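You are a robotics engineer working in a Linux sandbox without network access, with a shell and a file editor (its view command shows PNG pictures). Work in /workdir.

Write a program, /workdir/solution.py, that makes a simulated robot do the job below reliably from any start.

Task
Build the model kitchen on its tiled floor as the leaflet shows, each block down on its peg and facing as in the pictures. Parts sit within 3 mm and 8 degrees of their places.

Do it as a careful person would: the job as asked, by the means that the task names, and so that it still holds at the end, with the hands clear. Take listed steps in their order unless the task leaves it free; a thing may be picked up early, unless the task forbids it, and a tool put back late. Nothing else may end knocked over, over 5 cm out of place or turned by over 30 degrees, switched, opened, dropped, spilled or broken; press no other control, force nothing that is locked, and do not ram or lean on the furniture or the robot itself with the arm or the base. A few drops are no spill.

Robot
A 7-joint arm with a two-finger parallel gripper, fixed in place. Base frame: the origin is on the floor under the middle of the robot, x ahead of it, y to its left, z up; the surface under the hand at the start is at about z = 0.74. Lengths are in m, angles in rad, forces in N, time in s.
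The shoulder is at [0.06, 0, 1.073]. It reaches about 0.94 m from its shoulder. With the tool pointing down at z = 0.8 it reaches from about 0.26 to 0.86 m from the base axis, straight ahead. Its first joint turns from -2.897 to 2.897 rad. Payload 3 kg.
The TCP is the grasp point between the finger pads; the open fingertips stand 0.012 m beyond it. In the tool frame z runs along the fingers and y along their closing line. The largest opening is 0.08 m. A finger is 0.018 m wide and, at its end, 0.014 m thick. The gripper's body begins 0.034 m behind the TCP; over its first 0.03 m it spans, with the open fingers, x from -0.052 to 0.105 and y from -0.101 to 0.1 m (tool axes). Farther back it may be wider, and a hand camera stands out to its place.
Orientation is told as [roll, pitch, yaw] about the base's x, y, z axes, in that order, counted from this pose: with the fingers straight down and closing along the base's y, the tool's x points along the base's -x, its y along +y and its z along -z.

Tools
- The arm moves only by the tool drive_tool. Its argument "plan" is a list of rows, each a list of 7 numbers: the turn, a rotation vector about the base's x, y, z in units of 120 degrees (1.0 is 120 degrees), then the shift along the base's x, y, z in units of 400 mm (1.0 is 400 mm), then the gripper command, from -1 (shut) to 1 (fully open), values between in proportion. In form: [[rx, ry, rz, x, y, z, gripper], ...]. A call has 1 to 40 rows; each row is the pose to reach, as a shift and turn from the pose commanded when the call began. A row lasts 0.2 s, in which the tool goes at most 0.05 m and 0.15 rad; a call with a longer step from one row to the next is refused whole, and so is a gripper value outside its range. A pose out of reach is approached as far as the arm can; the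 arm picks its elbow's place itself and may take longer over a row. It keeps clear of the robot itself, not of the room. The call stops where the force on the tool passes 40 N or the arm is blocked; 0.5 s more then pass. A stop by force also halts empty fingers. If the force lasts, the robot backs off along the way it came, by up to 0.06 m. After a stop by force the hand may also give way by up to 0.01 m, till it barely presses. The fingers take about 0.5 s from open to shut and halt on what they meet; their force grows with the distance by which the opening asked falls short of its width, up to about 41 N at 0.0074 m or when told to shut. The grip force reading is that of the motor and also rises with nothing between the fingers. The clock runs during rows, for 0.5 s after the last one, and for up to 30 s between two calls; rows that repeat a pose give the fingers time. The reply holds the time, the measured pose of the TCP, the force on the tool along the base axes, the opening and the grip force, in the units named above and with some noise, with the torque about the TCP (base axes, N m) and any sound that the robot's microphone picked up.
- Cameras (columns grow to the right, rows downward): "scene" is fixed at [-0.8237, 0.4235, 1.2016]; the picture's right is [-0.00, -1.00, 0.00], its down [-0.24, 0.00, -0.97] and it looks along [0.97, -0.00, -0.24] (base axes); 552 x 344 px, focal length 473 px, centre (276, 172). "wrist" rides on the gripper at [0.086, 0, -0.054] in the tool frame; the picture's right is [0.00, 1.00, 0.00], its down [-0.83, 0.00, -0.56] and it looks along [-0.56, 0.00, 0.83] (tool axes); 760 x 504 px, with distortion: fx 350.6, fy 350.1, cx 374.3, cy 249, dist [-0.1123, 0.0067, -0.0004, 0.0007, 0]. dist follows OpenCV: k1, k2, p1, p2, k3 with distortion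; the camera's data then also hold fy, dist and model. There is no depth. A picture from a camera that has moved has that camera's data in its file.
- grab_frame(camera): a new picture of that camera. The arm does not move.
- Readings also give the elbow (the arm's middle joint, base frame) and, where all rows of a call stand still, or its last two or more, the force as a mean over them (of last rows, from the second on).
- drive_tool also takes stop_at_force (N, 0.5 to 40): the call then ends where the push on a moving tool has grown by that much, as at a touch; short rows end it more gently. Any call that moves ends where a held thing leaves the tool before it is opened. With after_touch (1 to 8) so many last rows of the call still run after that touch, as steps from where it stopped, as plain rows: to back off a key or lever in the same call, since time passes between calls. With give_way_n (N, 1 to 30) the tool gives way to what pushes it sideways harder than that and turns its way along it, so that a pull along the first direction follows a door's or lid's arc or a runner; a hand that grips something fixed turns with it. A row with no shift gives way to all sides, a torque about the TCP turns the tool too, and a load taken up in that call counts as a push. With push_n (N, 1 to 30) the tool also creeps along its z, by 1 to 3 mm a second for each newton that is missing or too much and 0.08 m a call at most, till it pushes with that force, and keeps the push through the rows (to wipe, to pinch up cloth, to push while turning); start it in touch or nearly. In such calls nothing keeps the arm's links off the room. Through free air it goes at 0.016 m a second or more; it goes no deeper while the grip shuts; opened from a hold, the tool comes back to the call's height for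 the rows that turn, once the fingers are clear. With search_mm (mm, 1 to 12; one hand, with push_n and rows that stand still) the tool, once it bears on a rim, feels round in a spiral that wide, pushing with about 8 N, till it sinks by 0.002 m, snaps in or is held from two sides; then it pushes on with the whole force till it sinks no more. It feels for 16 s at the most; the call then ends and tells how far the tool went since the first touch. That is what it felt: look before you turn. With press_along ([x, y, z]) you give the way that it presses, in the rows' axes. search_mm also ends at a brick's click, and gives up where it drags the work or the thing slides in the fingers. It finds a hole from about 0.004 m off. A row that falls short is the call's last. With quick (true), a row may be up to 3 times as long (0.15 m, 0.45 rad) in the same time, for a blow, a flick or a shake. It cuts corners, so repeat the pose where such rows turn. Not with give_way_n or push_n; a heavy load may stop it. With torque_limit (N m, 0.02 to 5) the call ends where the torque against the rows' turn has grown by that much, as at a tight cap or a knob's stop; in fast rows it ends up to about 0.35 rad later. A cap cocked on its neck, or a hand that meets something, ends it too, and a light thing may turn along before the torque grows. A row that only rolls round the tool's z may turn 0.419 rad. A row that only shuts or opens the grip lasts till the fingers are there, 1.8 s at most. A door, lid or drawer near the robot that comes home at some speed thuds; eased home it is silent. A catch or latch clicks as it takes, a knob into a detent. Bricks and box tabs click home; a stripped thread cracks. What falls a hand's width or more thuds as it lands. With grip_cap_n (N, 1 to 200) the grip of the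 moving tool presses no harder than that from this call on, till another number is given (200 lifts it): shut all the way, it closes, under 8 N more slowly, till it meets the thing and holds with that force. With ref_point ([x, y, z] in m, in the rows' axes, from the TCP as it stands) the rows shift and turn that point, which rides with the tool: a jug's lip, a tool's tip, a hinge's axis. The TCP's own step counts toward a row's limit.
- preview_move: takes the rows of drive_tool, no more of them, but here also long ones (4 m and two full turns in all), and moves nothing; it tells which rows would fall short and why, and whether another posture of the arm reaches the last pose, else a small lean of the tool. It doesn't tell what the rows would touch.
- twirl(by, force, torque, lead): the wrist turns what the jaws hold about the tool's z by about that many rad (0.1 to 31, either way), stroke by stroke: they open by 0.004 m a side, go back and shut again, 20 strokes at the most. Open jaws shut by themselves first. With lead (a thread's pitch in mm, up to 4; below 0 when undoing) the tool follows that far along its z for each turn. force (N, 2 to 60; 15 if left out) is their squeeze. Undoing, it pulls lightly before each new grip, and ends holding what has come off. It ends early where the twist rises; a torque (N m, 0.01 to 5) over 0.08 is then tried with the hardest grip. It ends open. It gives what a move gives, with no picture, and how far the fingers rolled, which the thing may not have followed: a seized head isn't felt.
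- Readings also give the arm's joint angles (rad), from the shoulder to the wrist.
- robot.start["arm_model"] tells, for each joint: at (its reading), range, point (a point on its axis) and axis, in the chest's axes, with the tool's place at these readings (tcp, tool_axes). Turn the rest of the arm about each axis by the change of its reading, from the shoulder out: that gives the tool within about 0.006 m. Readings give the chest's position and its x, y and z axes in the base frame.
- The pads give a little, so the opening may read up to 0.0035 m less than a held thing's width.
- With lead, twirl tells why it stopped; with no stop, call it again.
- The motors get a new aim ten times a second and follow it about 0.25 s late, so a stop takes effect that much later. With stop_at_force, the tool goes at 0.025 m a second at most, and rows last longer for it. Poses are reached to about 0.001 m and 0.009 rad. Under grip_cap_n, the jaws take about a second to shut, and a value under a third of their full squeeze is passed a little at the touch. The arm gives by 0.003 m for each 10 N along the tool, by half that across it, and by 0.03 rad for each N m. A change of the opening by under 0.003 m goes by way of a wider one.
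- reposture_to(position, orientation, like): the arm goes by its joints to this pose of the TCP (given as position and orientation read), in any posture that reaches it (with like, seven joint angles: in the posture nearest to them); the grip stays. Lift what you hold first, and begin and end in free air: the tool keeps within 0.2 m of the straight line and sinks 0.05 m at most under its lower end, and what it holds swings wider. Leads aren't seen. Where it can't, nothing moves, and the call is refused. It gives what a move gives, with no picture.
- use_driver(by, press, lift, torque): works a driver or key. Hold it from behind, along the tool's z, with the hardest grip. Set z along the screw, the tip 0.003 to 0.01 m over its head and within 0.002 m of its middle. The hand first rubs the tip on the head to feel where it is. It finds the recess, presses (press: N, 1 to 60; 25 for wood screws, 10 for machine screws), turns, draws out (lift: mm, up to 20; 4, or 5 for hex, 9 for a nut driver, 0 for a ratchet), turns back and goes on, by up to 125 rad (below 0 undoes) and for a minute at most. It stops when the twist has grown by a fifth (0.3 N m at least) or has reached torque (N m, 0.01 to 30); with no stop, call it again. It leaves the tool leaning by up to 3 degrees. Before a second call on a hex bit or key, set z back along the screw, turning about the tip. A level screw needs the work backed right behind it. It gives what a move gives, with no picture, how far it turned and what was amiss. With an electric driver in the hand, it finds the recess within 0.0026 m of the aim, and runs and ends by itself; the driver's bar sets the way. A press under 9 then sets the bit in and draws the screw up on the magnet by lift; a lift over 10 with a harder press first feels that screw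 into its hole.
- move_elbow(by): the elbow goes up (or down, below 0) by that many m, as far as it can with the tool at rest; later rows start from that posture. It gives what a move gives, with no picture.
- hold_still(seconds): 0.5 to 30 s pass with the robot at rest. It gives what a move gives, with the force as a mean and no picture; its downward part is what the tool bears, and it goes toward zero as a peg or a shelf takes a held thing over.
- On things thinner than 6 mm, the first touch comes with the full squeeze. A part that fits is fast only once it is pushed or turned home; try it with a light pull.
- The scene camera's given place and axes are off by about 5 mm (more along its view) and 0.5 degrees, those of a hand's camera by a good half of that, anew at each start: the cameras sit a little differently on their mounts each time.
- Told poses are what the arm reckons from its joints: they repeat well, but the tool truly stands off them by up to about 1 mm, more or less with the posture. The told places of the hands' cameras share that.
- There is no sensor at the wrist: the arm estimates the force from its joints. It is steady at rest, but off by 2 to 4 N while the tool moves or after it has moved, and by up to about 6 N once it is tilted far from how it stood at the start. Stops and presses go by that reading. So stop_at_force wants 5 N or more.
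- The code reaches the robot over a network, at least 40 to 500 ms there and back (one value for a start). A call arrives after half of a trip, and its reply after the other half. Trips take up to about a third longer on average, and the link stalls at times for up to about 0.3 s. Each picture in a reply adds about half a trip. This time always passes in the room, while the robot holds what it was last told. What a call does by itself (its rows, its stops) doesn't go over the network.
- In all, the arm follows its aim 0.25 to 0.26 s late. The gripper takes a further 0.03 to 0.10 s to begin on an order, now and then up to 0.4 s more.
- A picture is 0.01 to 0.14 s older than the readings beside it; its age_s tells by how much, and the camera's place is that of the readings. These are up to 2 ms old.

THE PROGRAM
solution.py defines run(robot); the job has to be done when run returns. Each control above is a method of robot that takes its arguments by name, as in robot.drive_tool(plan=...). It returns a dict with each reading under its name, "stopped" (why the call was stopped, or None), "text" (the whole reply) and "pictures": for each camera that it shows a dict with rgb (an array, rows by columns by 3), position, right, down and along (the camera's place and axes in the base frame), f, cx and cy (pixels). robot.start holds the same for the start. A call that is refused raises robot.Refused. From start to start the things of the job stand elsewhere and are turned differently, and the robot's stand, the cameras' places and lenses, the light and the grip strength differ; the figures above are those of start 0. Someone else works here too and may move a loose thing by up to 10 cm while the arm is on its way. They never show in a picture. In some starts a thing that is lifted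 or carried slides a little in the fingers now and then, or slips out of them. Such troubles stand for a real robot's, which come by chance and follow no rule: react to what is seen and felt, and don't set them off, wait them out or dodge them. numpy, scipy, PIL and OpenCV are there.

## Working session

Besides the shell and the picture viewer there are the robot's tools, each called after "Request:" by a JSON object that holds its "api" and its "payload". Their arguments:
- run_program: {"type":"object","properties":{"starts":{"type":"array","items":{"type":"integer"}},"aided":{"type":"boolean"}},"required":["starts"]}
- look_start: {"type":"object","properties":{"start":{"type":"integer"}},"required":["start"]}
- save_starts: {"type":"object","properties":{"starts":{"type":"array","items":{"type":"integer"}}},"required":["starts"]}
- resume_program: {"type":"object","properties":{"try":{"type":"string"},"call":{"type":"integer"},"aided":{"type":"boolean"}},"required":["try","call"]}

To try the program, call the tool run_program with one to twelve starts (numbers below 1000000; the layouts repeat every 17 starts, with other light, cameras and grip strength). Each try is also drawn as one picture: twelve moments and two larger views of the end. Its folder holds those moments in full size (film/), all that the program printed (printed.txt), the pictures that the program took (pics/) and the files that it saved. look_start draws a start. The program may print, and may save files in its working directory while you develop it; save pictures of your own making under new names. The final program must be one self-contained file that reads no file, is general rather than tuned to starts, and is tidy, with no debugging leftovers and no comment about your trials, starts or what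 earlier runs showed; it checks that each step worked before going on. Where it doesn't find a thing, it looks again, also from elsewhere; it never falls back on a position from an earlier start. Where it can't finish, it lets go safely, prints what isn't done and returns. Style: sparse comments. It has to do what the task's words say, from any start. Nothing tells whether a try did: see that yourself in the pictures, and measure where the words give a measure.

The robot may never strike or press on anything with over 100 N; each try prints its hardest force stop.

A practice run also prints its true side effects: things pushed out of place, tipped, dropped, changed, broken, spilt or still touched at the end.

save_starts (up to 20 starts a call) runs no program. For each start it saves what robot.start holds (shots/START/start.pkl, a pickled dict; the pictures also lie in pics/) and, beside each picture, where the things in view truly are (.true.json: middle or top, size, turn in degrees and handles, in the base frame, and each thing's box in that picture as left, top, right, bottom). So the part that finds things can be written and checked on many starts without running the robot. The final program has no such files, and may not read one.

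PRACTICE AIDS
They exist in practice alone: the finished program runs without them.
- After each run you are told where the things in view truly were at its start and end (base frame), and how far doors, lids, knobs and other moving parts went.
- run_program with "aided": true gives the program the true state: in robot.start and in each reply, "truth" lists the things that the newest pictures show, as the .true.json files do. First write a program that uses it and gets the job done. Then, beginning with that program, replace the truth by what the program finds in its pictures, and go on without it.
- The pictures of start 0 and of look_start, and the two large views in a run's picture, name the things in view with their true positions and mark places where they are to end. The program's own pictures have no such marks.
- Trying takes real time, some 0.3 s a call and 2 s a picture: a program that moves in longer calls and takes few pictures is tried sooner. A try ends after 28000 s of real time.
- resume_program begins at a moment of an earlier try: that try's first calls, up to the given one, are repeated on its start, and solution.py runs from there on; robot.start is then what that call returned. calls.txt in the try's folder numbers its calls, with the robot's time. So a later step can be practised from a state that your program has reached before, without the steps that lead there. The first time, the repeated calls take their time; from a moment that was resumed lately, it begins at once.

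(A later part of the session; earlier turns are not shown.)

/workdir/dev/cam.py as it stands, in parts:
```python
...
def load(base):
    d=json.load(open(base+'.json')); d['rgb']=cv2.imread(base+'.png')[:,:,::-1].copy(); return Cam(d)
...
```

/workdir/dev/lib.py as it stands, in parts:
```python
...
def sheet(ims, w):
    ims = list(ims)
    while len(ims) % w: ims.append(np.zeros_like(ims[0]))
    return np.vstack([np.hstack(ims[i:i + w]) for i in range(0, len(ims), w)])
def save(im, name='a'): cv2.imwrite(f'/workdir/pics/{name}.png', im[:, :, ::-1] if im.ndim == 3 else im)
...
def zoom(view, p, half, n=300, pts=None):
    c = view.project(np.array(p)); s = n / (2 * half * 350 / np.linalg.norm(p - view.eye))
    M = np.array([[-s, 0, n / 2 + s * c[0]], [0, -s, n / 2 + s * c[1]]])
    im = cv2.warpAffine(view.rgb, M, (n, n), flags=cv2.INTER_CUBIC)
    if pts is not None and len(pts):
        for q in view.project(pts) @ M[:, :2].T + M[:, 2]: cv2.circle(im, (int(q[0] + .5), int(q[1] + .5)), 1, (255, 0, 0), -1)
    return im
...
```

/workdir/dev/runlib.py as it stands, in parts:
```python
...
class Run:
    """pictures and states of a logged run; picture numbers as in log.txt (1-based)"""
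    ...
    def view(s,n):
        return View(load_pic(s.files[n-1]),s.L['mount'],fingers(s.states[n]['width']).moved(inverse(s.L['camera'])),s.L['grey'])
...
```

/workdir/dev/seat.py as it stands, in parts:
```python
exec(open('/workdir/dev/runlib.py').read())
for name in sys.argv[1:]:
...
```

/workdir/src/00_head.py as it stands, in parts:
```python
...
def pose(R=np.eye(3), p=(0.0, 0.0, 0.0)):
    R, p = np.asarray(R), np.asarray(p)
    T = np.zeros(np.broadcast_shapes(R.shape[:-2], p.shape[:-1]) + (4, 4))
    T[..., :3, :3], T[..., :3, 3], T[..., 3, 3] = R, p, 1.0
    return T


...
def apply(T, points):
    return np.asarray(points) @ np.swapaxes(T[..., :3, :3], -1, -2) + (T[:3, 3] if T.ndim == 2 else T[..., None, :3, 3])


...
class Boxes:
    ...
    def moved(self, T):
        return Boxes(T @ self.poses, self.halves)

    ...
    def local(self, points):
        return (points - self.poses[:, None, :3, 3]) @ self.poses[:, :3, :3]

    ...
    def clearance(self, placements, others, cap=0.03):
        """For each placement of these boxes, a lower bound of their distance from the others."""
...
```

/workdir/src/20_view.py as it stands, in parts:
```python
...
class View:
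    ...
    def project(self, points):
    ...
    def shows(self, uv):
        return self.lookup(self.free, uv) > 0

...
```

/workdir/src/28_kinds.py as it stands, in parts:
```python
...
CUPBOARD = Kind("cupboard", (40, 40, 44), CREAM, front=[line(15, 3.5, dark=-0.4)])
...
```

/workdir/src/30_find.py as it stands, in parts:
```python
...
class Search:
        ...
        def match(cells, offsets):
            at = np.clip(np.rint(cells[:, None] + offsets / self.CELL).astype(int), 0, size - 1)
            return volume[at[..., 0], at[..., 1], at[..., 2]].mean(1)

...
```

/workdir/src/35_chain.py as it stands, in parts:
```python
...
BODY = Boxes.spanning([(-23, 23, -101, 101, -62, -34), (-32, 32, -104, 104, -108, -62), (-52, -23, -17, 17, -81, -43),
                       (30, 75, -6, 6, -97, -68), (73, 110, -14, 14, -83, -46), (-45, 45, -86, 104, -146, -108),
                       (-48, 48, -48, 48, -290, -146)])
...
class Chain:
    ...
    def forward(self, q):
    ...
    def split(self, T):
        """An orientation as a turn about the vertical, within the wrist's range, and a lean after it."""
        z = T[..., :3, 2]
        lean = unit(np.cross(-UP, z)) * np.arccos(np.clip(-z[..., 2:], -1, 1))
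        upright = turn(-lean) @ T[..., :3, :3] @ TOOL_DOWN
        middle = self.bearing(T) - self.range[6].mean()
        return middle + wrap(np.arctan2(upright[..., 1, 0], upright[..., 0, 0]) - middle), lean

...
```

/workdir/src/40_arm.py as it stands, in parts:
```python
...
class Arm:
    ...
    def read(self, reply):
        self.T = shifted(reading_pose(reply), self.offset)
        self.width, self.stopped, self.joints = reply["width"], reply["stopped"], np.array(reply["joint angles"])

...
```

View /workdir/pics/a.png

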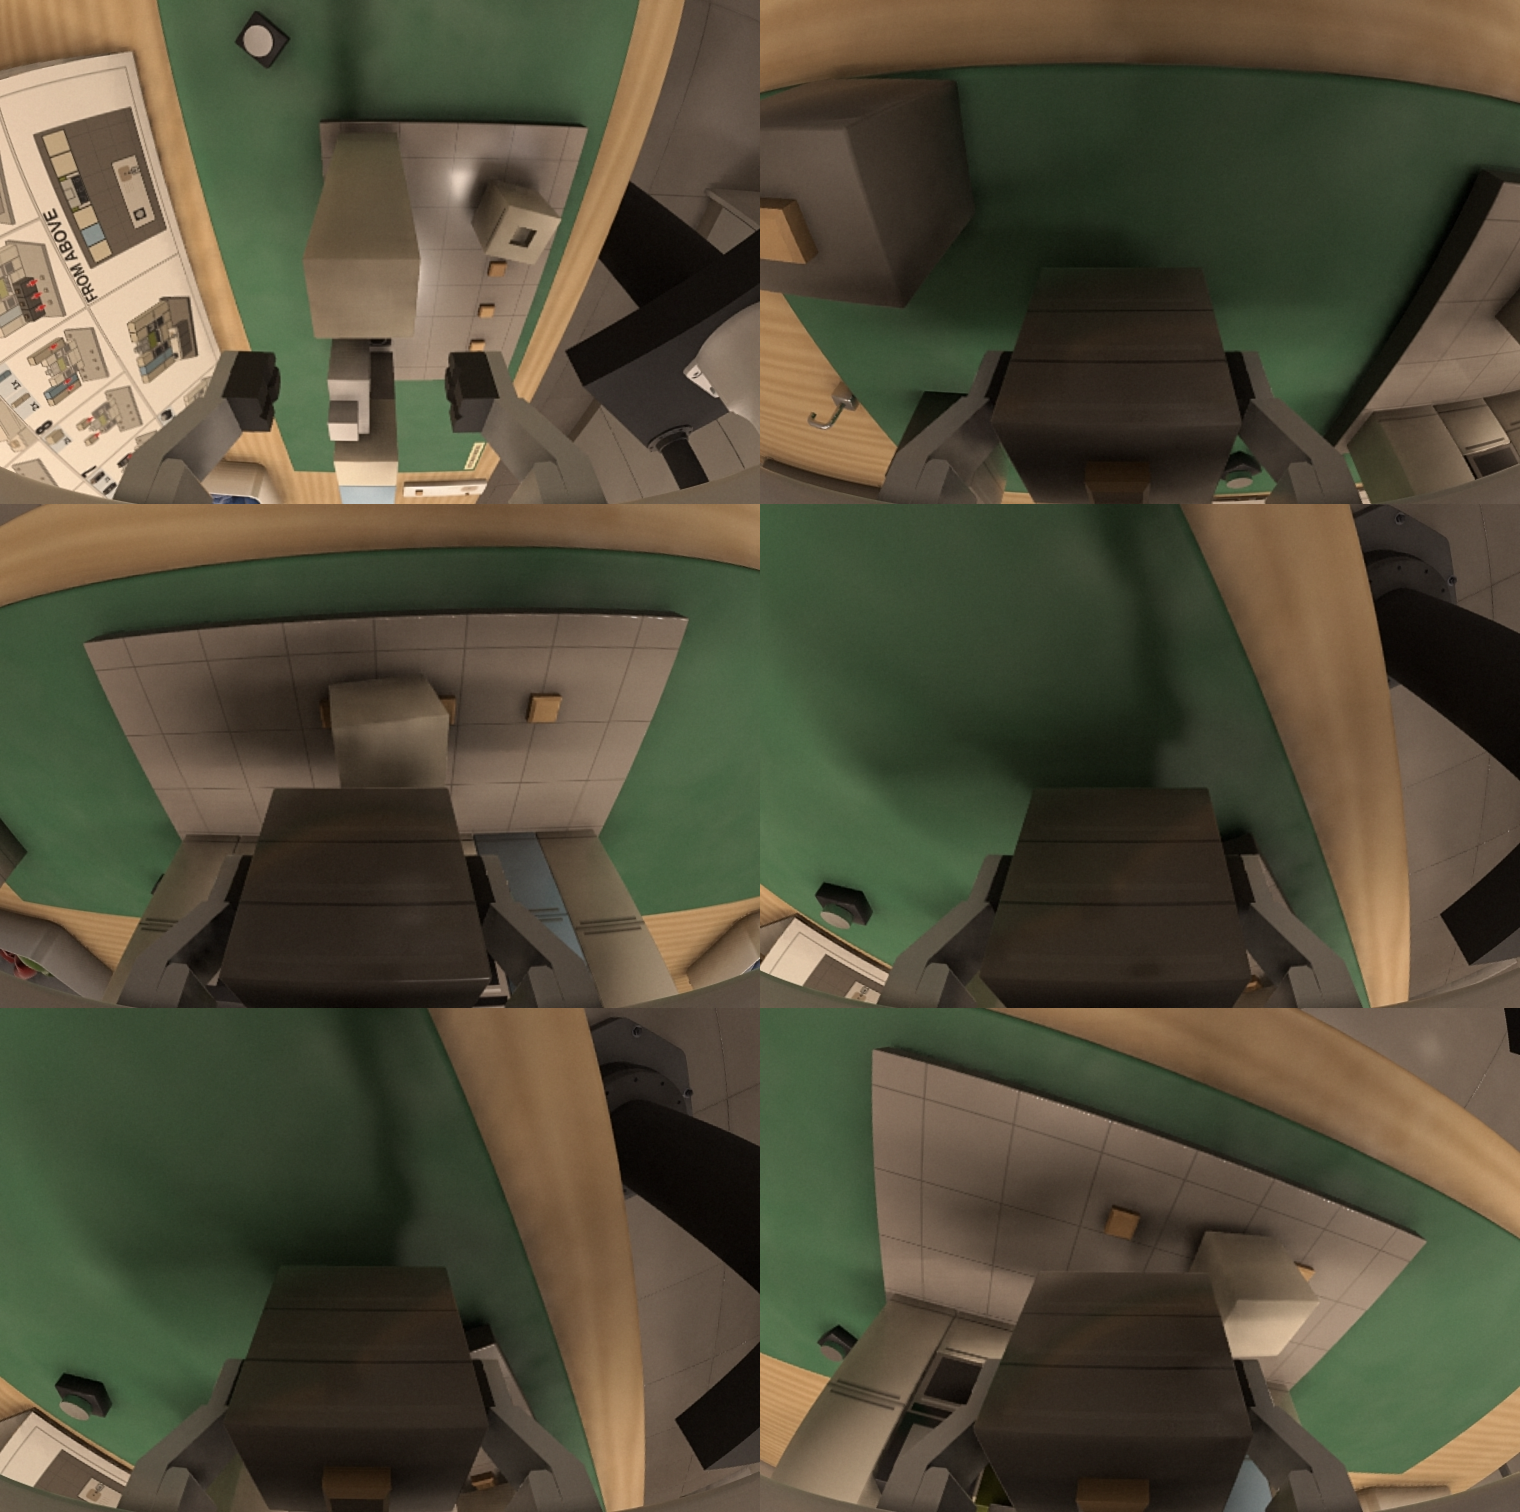

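```bash
cd /workdir; python3 - <<'EOF'
exec(open("/workdir/dev/runlib.py").read())
R=Run('024_start60')
ims=[]
for k in range(107,131):
    a=cv2.resize(R.view(k).rgb,(380,252),interpolation=cv2.INTER_AREA); cv2.putText(a,str(k),(4,20),0,.7,(255,0,0),2); ims.append(a)
save(sheet(ims,4))
EOF
awk '/pic 106/,/pic 131/' runs/024_start60/log.txt | grep -v "refit\|stop_at_force': 8" | cut -c1-170 | grep -v " n=[12]  "
```

```text
  406 pic 106
# check_hold  =>  share 0.68 d [-1.4  0.1  0.6] rot [ 0.1  0.6 -0. ]
  412 t=871 cpu=217 n=17 {'stop_at_force': 7} [0.4315, 0.3619, 0.8927] w 0.04 F [-0.1, -1.7, 0.8] q 1.1 0.2 -0.4 2.3 0.1 0.6 1.5 stopped in row 10: the force on the tool 
# lower (-118.7,61.5,73.6 y0.0 t0.0) => 0.0006 (-118.7,62.1,74.2 y0.3 t0.3)
  414 t=874 cpu=217 n=6  [0.4307, 0.362, 0.9527] w 0.0518 F [0.4, -1.2, 0.0] q 1.2 0.1 -0.4 2.3 0.0 0.8 1.5  
  415 pic 107
# misfit <larder (-118.5,62.0,73.5 y-0.0 t0.0) riv0>  => (-117.5,62.4,73.4 y0.0 t0.3) 0.7167 0.0014 
# inspect <larder (257.8,316.4,-4.6 y-172.6 t90.0) riv3>
  416 t=879 cpu=217 n=21  [0.7738, 0.2309, 0.8622] w 0.0799 F [2.3, -0.5, 0.5] q 0.4 0.7 -0.0 1.7 0.3 0.1 -0.3  
  417 pic 108
#     orient larder [-0.   6.2 12.  14.1 20.7]
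  418 t=883 cpu=217 n=15  [0.8578, 0.2239, 0.8519] w 0.0799 F [0.8, -0.5, -0.1] q 0.1 1.1 0.2 0.9 0.1 0.9 -1.0  
  419 pic 109
#     orient larder [-0.   6.6 12.3 20.7 27.4]
  420 t=887 cpu=218 n=15  [0.7464, 0.2187, 0.9161] w 0.0799 F [0.6, -1.3, 0.4] q 0.4 0.6 -0.0 1.8 0.1 0.4 -0.2  
  421 pic 110
#     orient larder [-0.   6.4 17.8 26.3 32.9]
  422 t=890 cpu=218 n=10  [0.7781, 0.1734, 0.9167] w 0.0799 F [2.0, -0.6, -0.9] q 0.1 0.6 0.1 1.7 0.2 0.6 -0.7  
  423 pic 111
#     orient larder [-0.   6.9 18.3 32.2 38.8]
  424 t=893 cpu=218 n=10  [0.8233, 0.1408, 0.9157] w 0.0799 F [0.4, -0.1, 0.2] q -0.0 0.8 0.2 1.3 0.2 0.8 -1.2  
  425 pic 112
#     orient larder [-0.   7.4 18.8 38.1 44.8]
  426 t=898 cpu=219 n=19  [0.7712, 0.2741, 0.9425] w 0.0799 F [0.1, -0.8, 0.4] q 0.5 0.7 -0.1 1.3 0.1 0.9 0.4  
  427 pic 113
#     orient larder [-0.   7.4 24.2 38.1 44.8]
# inspect <island unit (375.5,231.4,5.3 y-15.6 t13.2) riv0>
  428 t=904 cpu=221 n=12  [0.8818, 0.1393, 0.8371] w 0.0799 F [0.9, 0.2, 0.3] q 0.4 1.1 -0.3 1.0 0.1 0.7 0.6  
  429 pic 114
#     orient island unit [-0.  35.  39.2 51.3 97. ]
# take <island unit (375.3,231.5,6.3 y-15.9 t13.0) riv0> grasp(w50 c0.94 at[  0. -17.   4.] z[ 0.    0.5  -0.87] x[ 0.  -0.9 -0.5])
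  430 t=910 cpu=224 n=16  [0.874, 0.1155, 0.8379] w 0.0718 F [0.0, 0.5, 0.4] q 0.1 1.1 0.1 1.1 0.0 0.7 -0.4  
  431 pic 115
  436 t=918 cpu=224 n=4  [0.8881, 0.1235, 0.8045] w 0.0499 F [0.5, -0.1, 0.3] q 0.1 1.2 0.1 0.9 0.0 0.7 -0.4  
  437 pic 116
# check_hold  =>  share 0.90 d [-0.2  0.1 -0.5] rot [-0.2  1.4  0. ]
# put (370.1,70.3,10.5 y-90.0 t0.0) None
  438 t=924 cpu=224 n=21  [0.7733, 0.0317, 0.7984] w 0.0499 F [0.0, -0.2, -1.7] q 0.7 1.0 -0.7 1.8 0.2 0.3 1.0  
  439 pic 117
# check_hold  =>  share 0.94 d [-0.3  0.2 -0.4] rot [-0.3  1.4 -0. ]
  443 t=929 cpu=224 n=16 {'stop_at_force': 7} [0.7723, 0.0332, 0.7812] w 0.0499 F [0.1, -0.2, 2.1] q 0.7 1.0 -0.7 1.7 0.2 0.3 1.0 stopped in row 9: the force on the tool 
  444 t=930 cpu=224 n=11 {'stop_at_force': 7} [0.7723, 0.0332, 0.7812] w 0.0499 F [-0.2, 0.0, 1.5] q 0.7 1.0 -0.7 1.7 0.2 0.3 1.0 stopped in row 4: the force on the tool 
# lower (370.1,70.3,10.5 y-90.0 t0.0) => 0.0013 (369.4,71.0,11.8 y-90.2 t0.2)
  446 t=933 cpu=224 n=6  [0.7501, 0.0549, 0.8319] w 0.0617 F [0.6, -1.2, -0.8] q 0.8 0.9 -0.7 1.9 0.1 0.3 1.0  
  447 pic 118
# take <larder (257.5,316.6,-4.7 y-172.6 t90.0) riv1> grasp(w40 c0.99 at[  0.  12. -56.] z[ 0.   -0.87  0.5 ] x[ 0.  -0.5 -0.9])
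  448 t=940 cpu=229 n=0 {'by': 0.3} [0.7502, 0.0553, 0.8327] w 0.0617 F [0.4, -1.0, -0.6] q 0.4 0.7 -0.3 1.8 -0.7 0.4 1.6  
  449 t=946 cpu=229 n=27  [0.8264, 0.2054, 0.8249] w 0.0599 F [2.2, -1.0, 1.5] q -0.3 1.1 0.7 1.4 -0.5 0.5 -0.5  
  450 pic 119
  455 t=954 cpu=230 n=4  [0.8449, 0.2293, 0.7985] w 0.04 F [1.1, 0.3, -2.5] q -0.2 1.2 0.7 1.2 -0.5 0.5 -0.6  
  456 pic 120
# check_hold  =>  share 0.88 d [ 0.5  0.1 -0.3] rot [0.  0.7 0. ]
# put (520.1,-79.7,-5.0 y-150.0 t90.0) None
  457 t=956 cpu=230 n=0 {'by': 0.3} [0.8451, 0.2298, 0.799] w 0.04 F [2.3, 0.7, -2.0] q 0.1 1.1 0.2 1.2 0.3 0.5 -1.0  
  458 t=960 cpu=230 n=22  [0.7692, -0.2463, 0.7894] w 0.04 F [2.1, -0.2, -0.9] q -0.6 1.1 0.3 1.1 0.3 1.1 -1.9  
  459 pic 121
# check_hold  =>  share 0.91 d [ 0.5  0.1 -0.3] rot [-0.   0.7  0.1]
  462 t=965 cpu=230 n=17 {'stop_at_force': 7} [0.7704, -0.2462, 0.7735] w 0.04 F [1.9, 0.1, 1.9] q -0.6 1.2 0.3 1.1 0.3 1.1 -1.9 stopped in row 10: the force on the tool 
  463 t=966 cpu=230 n=11 {'stop_at_force': 7} [0.7702, -0.2463, 0.7735] w 0.04 F [1.5, 0.3, 2.0] q -0.6 1.2 0.3 1.1 0.3 1.1 -1.9 stopped in row 5: the force on the tool c
# lower (520.1,-79.7,-5.0 y-150.0 t90.0) => 0.0012 (520.7,-79.6,-3.7 y-149.9 t89.9)
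  465 t=970 cpu=230 n=6  [0.7615, -0.2761, 0.8247] w 0.0518 F [1.4, -1.0, 0.0] q -0.7 1.1 0.3 1.1 0.3 1.2 -1.9  
  466 pic 122
# inspect <larder (520.4,-79.0,-5.0 y-149.9 t90.0) riv1>
  467 t=975 cpu=230 n=23  [0.7919, -0.1942, 0.8303] w 0.0799 F [0.0, -0.8, 1.4] q -0.4 1.1 0.3 1.0 -0.3 1.2 -2.9  
  468 pic 123
# creep [-0.3 -0.   0.6]
#     orient larder [-0.  13.  24.2 38.1 50.4]
# take <larder (520.8,-80.4,-4.0 y-149.7 t90.0) riv0> grasp(w40 c1.00 at[ 0.  9. 19.] z[ 0.   -0.87 -0.5 ] x[ 0.   0.5 -0.9])
  469 t=983 cpu=232 n=23  [0.7965, -0.1452, 0.8232] w 0.0619 F [-0.2, -2.5, -0.9] q 0.0 1.0 -0.2 1.1 -0.4 1.1 -1.2  
  470 pic 124
  475 t=991 cpu=232 n=4  [0.7886, -0.173, 0.7957] w 0.04 F [0.6, -1.1, -1.8] q -0.0 1.1 -0.2 1.2 -0.4 1.0 -1.2  
  476 pic 125
# check_hold  =>  share 0.88 d [-1.   0.1  0.2] rot [ 0.1 -0.2 -0.1]
# put (260.1,60.3,58.5 y-120.0 t0.0) None
  477 t=996 cpu=232 n=23  [0.7025, 0.0811, 0.8609] w 0.04 F [2.3, -2.7, -1.7] q -0.6 0.9 0.6 1.5 0.5 1.3 -2.2  
  478 pic 126
# creep [-0.2  0.2  0.8]
# check_hold  =>  share 0.91 d [-1.   0.1  0.2] rot [ 0.  -0.1 -0. ]
  484 t=1004 cpu=232 n=17 {'stop_at_force': 7} [0.7024, 0.0819, 0.8433] w 0.04 F [2.4, -2.5, 1.0] q -0.5 1.0 0.6 1.5 0.5 1.2 -2.2 stopped in row 10: the force on the tool
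# lower (260.1,60.3,58.5 y-120.0 t0.0) => 0.0001 (260.2,60.5,58.6 y-120.0 t0.4)
  486 t=1006 cpu=232 n=6  [0.7161, 0.0319, 0.873] w 0.0518 F [2.0, -0.5, -0.6] q -0.6 1.0 0.6 1.4 0.5 1.4 -2.2  
  487 pic 127
# creep [0.  0.  0.8]
# take <larder (260.2,60.5,58.8 y-120.0 t0.0) riv0> grasp(w40 c1.00 at[ 0.  0. 52.] z[ 0.  0. -1.] x[1. 0. 0.])
  488 t=1009 cpu=234 n=0 {'by': 0.3} [0.7161, 0.0319, 0.8731] w 0.0518 F [1.7, -1.3, 0.5] q -0.5 0.9 0.4 1.4 0.6 1.4 -2.2  
  489 t=1015 cpu=234 n=28  [0.6991, 0.0913, 0.9367] w 0.0619 F [0.0, -0.7, -0.5] q 0.2 0.4 -0.0 1.8 0.0 0.9 -0.1  
  490 pic 128
  495 t=1024 cpu=234 n=4  [0.7003, 0.0916, 0.9017] w 0.04 F [0.2, -1.8, -1.7] q 0.2 0.5 -0.0 1.8 0.0 0.8 -0.1  
  496 pic 129
# check_hold  =>  share 0.92 d [-0.4  0.1  0.4] rot [-0.1  0.1 -0.1]
# put (118.5,62.0,73.5 y-0.0 t0.0) slot
  497 t=1029 cpu=235 n=24  [0.6092, 0.1834, 0.9104] w 0.04 F [0.6, -1.3, -0.9] q -0.0 0.3 0.4 2.1 -0.2 0.7 -1.9  
  498 pic 130
# creep [-0.1 -0.1  0.5]
# check_hold  =>  share 0.78 d [-0.4  0.1  0.6] rot [-0.   0.3 -0.1]
#     locate share [  0.5 175.5]
  502 t=1036 cpu=235 n=16 {'stop_at_force': 7} [0.6001, 0.1925, 0.8926] w 0.04 F [0.3, -2.4, 0.3] q -0.0 0.3 0.4 2.1 -0.2 0.7 -1.9 stopped in row 9: the force on the tool
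# lower (117.8,61.7,74.0 y0.1 t0.1) => 0.0000 (117.6,61.6,74.0 y0.1 t0.2)
  504 t=1039 cpu=235 n=6  [0.5998, 0.1916, 0.9529] w 0.0518 F [0.8, -0.7, -1.3] q -0.0 0.2 0.4 2.1 -0.1 0.8 -1.9  
  505 pic 131
```

View /workdir/pics/a.png

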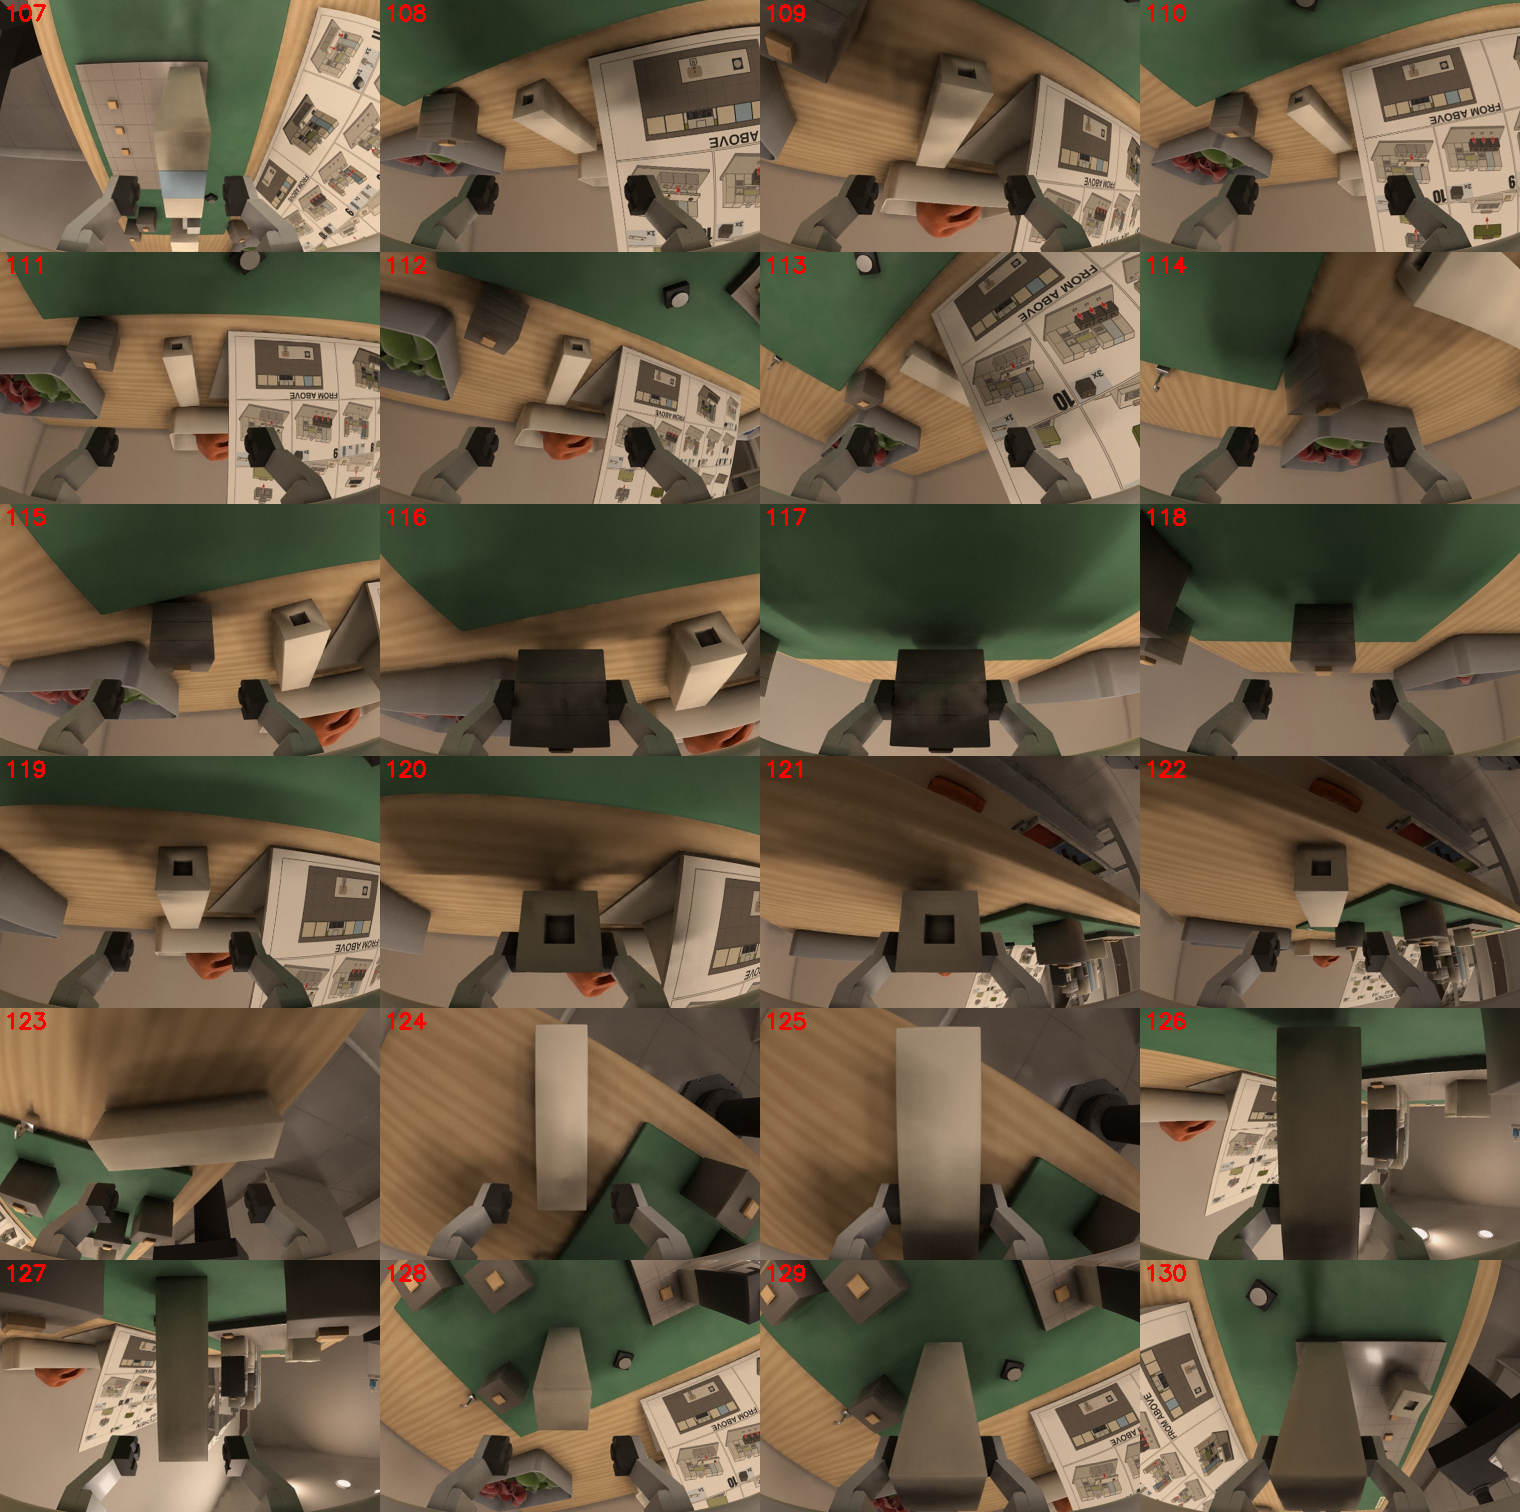

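```bash
cd /workdir; python3 - <<'EOF'
exec(open("/workdir/dev/runlib.py").read())
R=Run('024_start60')
ims=[]
p=apply(R.bench.floor,(.0775,.062,.11))
for k in range(95,131):
    v=R.view(k)
    if v.shows(v.project(p)) and (p-v.eye)@v.T[:3,2]>0:
        a=zoom(v,p,.13,300); cv2.putText(a,str(k),(4,20),0,.7,(255,0,0),2); ims.append(a)
save(sheet(ims,5))
import re
arm=R.arm(107)
box=CUPBOARD.body.moved(R.bench.floor@pose(p=(.0775,.062,.125)))
for l in open(R.dir+'/log.txt'):
    m=re.match(r'\s+(\d+) t=.* q ((?:-?\d\.\d ?){7})',l)
    if m and 414<=int(m[1])<=477:
        q=np.array(m[2].split(),float); T,P,A=arm.chain.forward(q[None]); P=P[0]
        d=lambda pts: np.linalg.norm(np.maximum(np.abs(box.local(pts))-box.halves[:,None],0),axis=2).min()
        f=np.linspace(0,1,20)[:,None]
        print(m[1],q,'upper %.3f fore %.3f wrist %.3f hand %.3f'%(d(P[1]+f*(P[3]-P[1])),d(P[3]+f*(P[5]-P[3])),d(P[5]+f*(P[6]-P[5])),BODY.clearance(T,box,.2)[0]))
EOF
```

```text
414 [ 1.2  0.1 -0.4  2.3  0.   0.8  1.5] upper 0.556 fore 0.318 wrist 0.233 hand 0.137
416 [ 0.4  0.7 -0.   1.7  0.3  0.1 -0.3] upper 0.439 fore 0.121 wrist 0.117 hand 0.056
418 [ 0.1  1.1  0.2  0.9  0.1  0.9 -1. ] upper 0.335 fore 0.205 wrist 0.229 hand 0.149
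420 [ 0.4  0.6 -0.   1.8  0.1  0.4 -0.2] upper 0.470 fore 0.147 wrist 0.116 hand 0.010
422 [ 0.1  0.6  0.1  1.7  0.2  0.6 -0.7] upper 0.481 fore 0.212 wrist 0.195 hand 0.064
424 [-0.   0.8  0.2  1.3  0.2  0.8 -1.2] upper 0.432 fore 0.265 wrist 0.262 hand 0.149
426 [ 0.5  0.7 -0.1  1.3  0.1  0.9  0.4] upper 0.439 fore 0.274 wrist 0.253 hand 0.125
428 [ 0.4  1.1 -0.3  1.   0.1  0.7  0.6] upper 0.320 fore 0.168 wrist 0.187 hand 0.156
430 [ 0.1  1.1  0.1  1.1  0.   0.7 -0.4] upper 0.338 fore 0.168 wrist 0.188 hand 0.120
432 [ 0.1  1.1  0.1  1.1  0.   0.7 -0.4] upper 0.338 fore 0.168 wrist 0.188 hand 0.120
433 [ 0.1  1.3  0.1  0.9  0.   0.7 -0.4] upper 0.293 fore 0.136 wrist 0.183 hand 0.129
434 [ 0.1  1.3  0.1  0.9  0.   0.7 -0.4] upper 0.293 fore 0.136 wrist 0.183 hand 0.129
435 [ 0.1  1.3  0.1  0.9  0.   0.7 -0.4] upper 0.293 fore 0.136 wrist 0.183 hand 0.129
436 [ 0.1  1.2  0.1  0.9  0.   0.7 -0.4] upper 0.314 fore 0.171 wrist 0.206 hand 0.142
438 [ 0.7  1.  -0.7  1.8  0.2  0.3  1. ] upper 0.361 fore 0.133 wrist 0.140 hand 0.116
440 [ 0.7  1.  -0.7  1.7  0.2  0.3  1. ] upper 0.361 fore 0.127 wrist 0.134 hand 0.126
441 [ 0.7  1.  -0.7  1.8  0.2  0.3  1. ] upper 0.361 fore 0.133 wrist 0.140 hand 0.116
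442 [ 0.7  1.  -0.7  1.8  0.2  0.3  1. ] upper 0.361 fore 0.133 wrist 0.140 hand 0.116
443 [ 0.7  1.  -0.7  1.7  0.2  0.3  1. ] upper 0.361 fore 0.127 wrist 0.134 hand 0.126
444 [ 0.7  1.  -0.7  1.7  0.2  0.3  1. ] upper 0.361 fore 0.127 wrist 0.134 hand 0.126
445 [ 0.7  1.  -0.7  1.7  0.2  0.3  1. ] upper 0.361 fore 0.127 wrist 0.134 hand 0.126
446 [ 0.8  0.9 -0.7  1.9  0.1  0.3  1. ] upper 0.397 fore 0.104 wrist 0.103 hand 0.077
448 [ 0.4  0.7 -0.3  1.8 -0.7  0.4  1.6] upper 0.444 fore 0.158 wrist 0.149 hand 0.080
449 [-0.3  1.1  0.7  1.4 -0.5  0.5 -0.5] upper 0.395 fore 0.155 wrist 0.156 hand 0.077
451 [-0.3  1.1  0.7  1.4 -0.5  0.5 -0.5] upper 0.395 fore 0.155 wrist 0.156 hand 0.077
452 [-0.2  1.3  0.7  1.2 -0.5  0.5 -0.6] upper 0.333 fore 0.111 wrist 0.126 hand 0.072
453 [-0.2  1.3  0.7  1.2 -0.5  0.5 -0.6] upper 0.333 fore 0.111 wrist 0.126 hand 0.072
454 [-0.2  1.3  0.7  1.2 -0.5  0.5 -0.6] upper 0.333 fore 0.111 wrist 0.126 hand 0.072
455 [-0.2  1.2  0.7  1.2 -0.5  0.5 -0.6] upper 0.353 fore 0.144 wrist 0.150 hand 0.087
457 [ 0.1  1.1  0.2  1.2  0.3  0.5 -1. ] upper 0.335 fore 0.124 wrist 0.136 hand 0.099
458 [-0.6  1.1  0.3  1.1  0.3  1.1 -1.9] upper 0.484 fore 0.449 wrist 0.496 hand 0.200
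460 [-0.6  1.1  0.3  1.1  0.3  1.1 -1.9] upper 0.484 fore 0.449 wrist 0.496 hand 0.200
461 [-0.6  1.1  0.3  1.1  0.3  1.1 -1.9] upper 0.484 fore 0.449 wrist 0.496 hand 0.200
462 [-0.6  1.2  0.3  1.1  0.3  1.1 -1.9] upper 0.470 fore 0.433 wrist 0.482 hand 0.200
463 [-0.6  1.2  0.3  1.1  0.3  1.1 -1.9] upper 0.470 fore 0.433 wrist 0.482 hand 0.200
464 [-0.6  1.2  0.3  1.1  0.3  1.1 -1.9] upper 0.470 fore 0.433 wrist 0.482 hand 0.200
465 [-0.7  1.1  0.3  1.1  0.3  1.2 -1.9] upper 0.508 fore 0.491 wrist 0.545 hand 0.200
467 [-0.4  1.1  0.3  1.  -0.3  1.2 -2.9] upper 0.431 fore 0.374 wrist 0.414 hand 0.200
469 [ 0.   1.  -0.2  1.1 -0.4  1.1 -1.2] upper 0.393 fore 0.313 wrist 0.349 hand 0.200
471 [ 0.   1.  -0.2  1.1 -0.4  1.1 -1.2] upper 0.393 fore 0.313 wrist 0.349 hand 0.200
472 [-0.   1.1 -0.2  1.1 -0.4  1.  -1.2] upper 0.368 fore 0.284 wrist 0.325 hand 0.200
473 [-0.   1.1 -0.2  1.1 -0.4  1.  -1.2] upper 0.368 fore 0.284 wrist 0.325 hand 0.200
474 [-0.   1.1 -0.2  1.1 -0.4  1.  -1.2] upper 0.368 fore 0.284 wrist 0.325 hand 0.200
475 [-0.   1.1 -0.2  1.2 -0.4  1.  -1.2] upper 0.368 fore 0.276 wrist 0.314 hand 0.200
477 [-0.6  0.9  0.6  1.5  0.5  1.3 -2.2] upper 0.502 fore 0.342 wrist 0.272 hand 0.185
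```

View /workdir/pics/a.png

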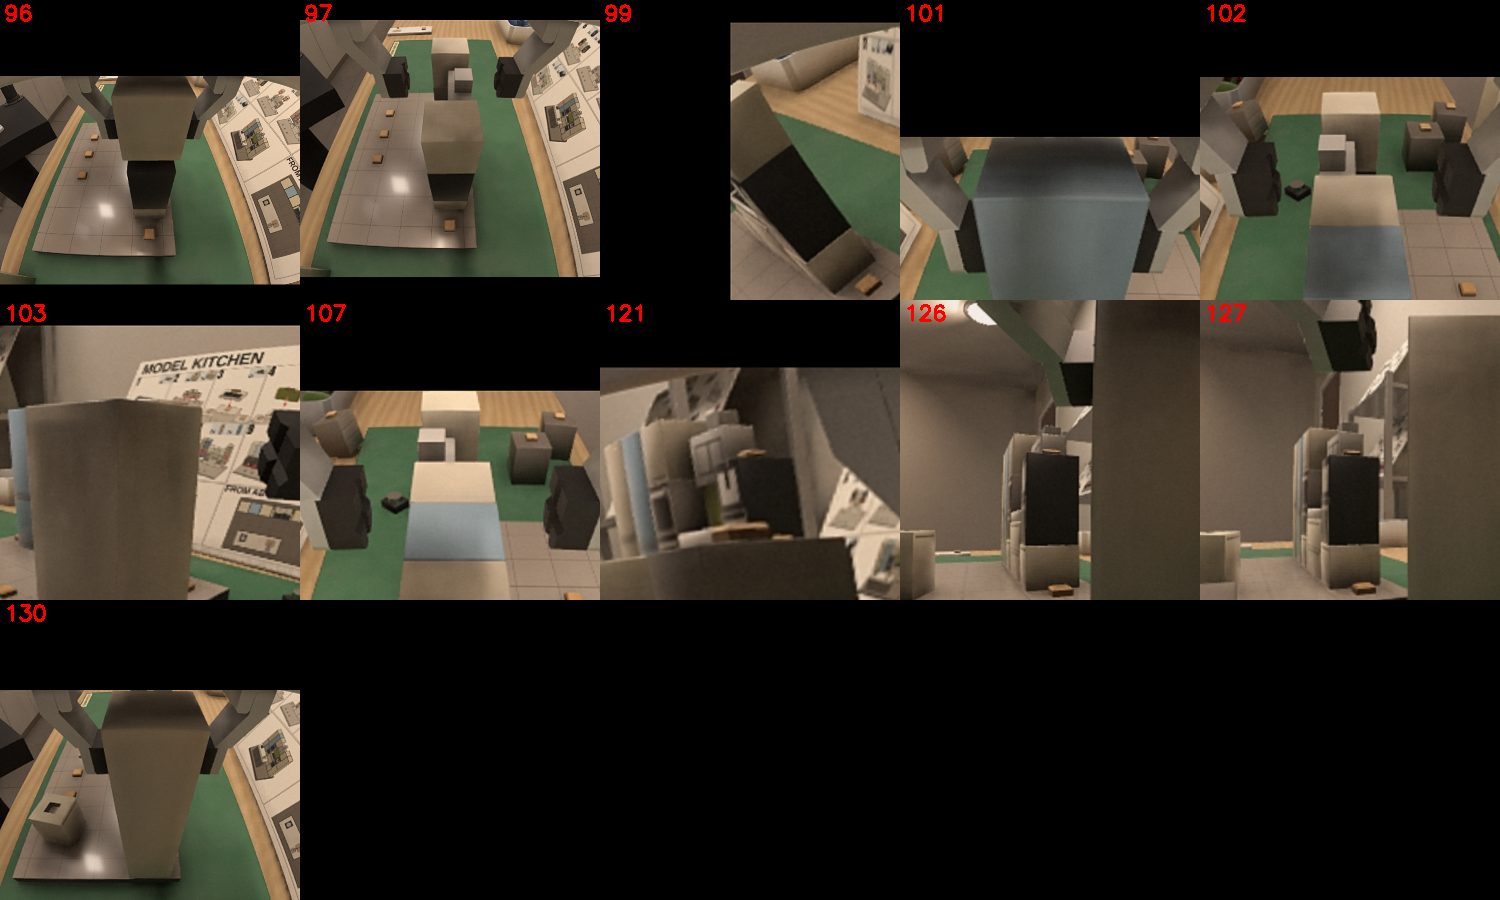

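```bash
cd /workdir; grep -il "thud" runs/*/log.txt runs/*/printed.txt 2>/dev/null | head; python3 - <<'EOF'
exec(open("/workdir/dev/lib.py").read())
st=pickle.load(open('shots/9/start.pkl','rb')); print(list(st)); print(st['text'][:900]); print(np.round(st['arm_model']['axis'],2), np.round(st['arm_model']['point'],3), st['arm_model']['range'])
ims=[cv2.imread(f'runs/024_start60/film/{n}.png')[:,:,::-1] for n in ('03_132s','04_228s','05_282s','06_395s')]
print(ims[0].shape); save(sheet(ims,2))
EOF
```

```text
['stopped', 'text', 't', 'position', 'orientation', 'contact_force', 'ft_torque', 'width', 'grip_force', 'joint angles', 'elbow', 'chest position', 'chest axes', 'pictures', 'arm_model']
t: 0.0
position: [0.3925, 0.0518, 1.0461]
orientation: [0.0, 0.0, -0.002]
contact_force: [0.0, 0.0, 0.0]
ft_torque: [0.0, 0.0, 0.0]
width: 0.08
grip_force: 0.1
joint angles: [0.302, -0.653, -0.143, 2.744, -0.101, 1.049, 0.239]
elbow: [-0.058, -0.049, 1.3739]
chest position: [-0.0, -0.0001, 1.0729]
chest axes: [[1.0, 0.0, 0.0], [0.0, 1.0, 0.0], [0.0, 0.0, 1.0]]
[[ 0.    0.    1.  ]
 [-0.3   0.95  0.  ]
 [-0.58 -0.18  0.79]
 [-0.19  0.98  0.09]
 [ 0.84  0.2  -0.5 ]
 [-0.24  0.97  0.  ]
 [-0.   -0.   -1.  ]] [[ 0.06   0.     0.   ]
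 [ 0.06   0.     0.   ]
 [-0.123 -0.057  0.251]
 [-0.058 -0.049  0.301]
 [ 0.307  0.031  0.18 ]
 [ 0.307  0.031  0.18 ]
 [ 0.393  0.052  0.073]] [[-2.86234, 2.86234], [-1.72788, 1.72788], [-2.86234, 2.86234], [0.10472, 3.03687], [-2.86234, 2.86234], [-0.57596, 3.12414], [-3.64774, 2.07694]]
(400, 640, 3)
```

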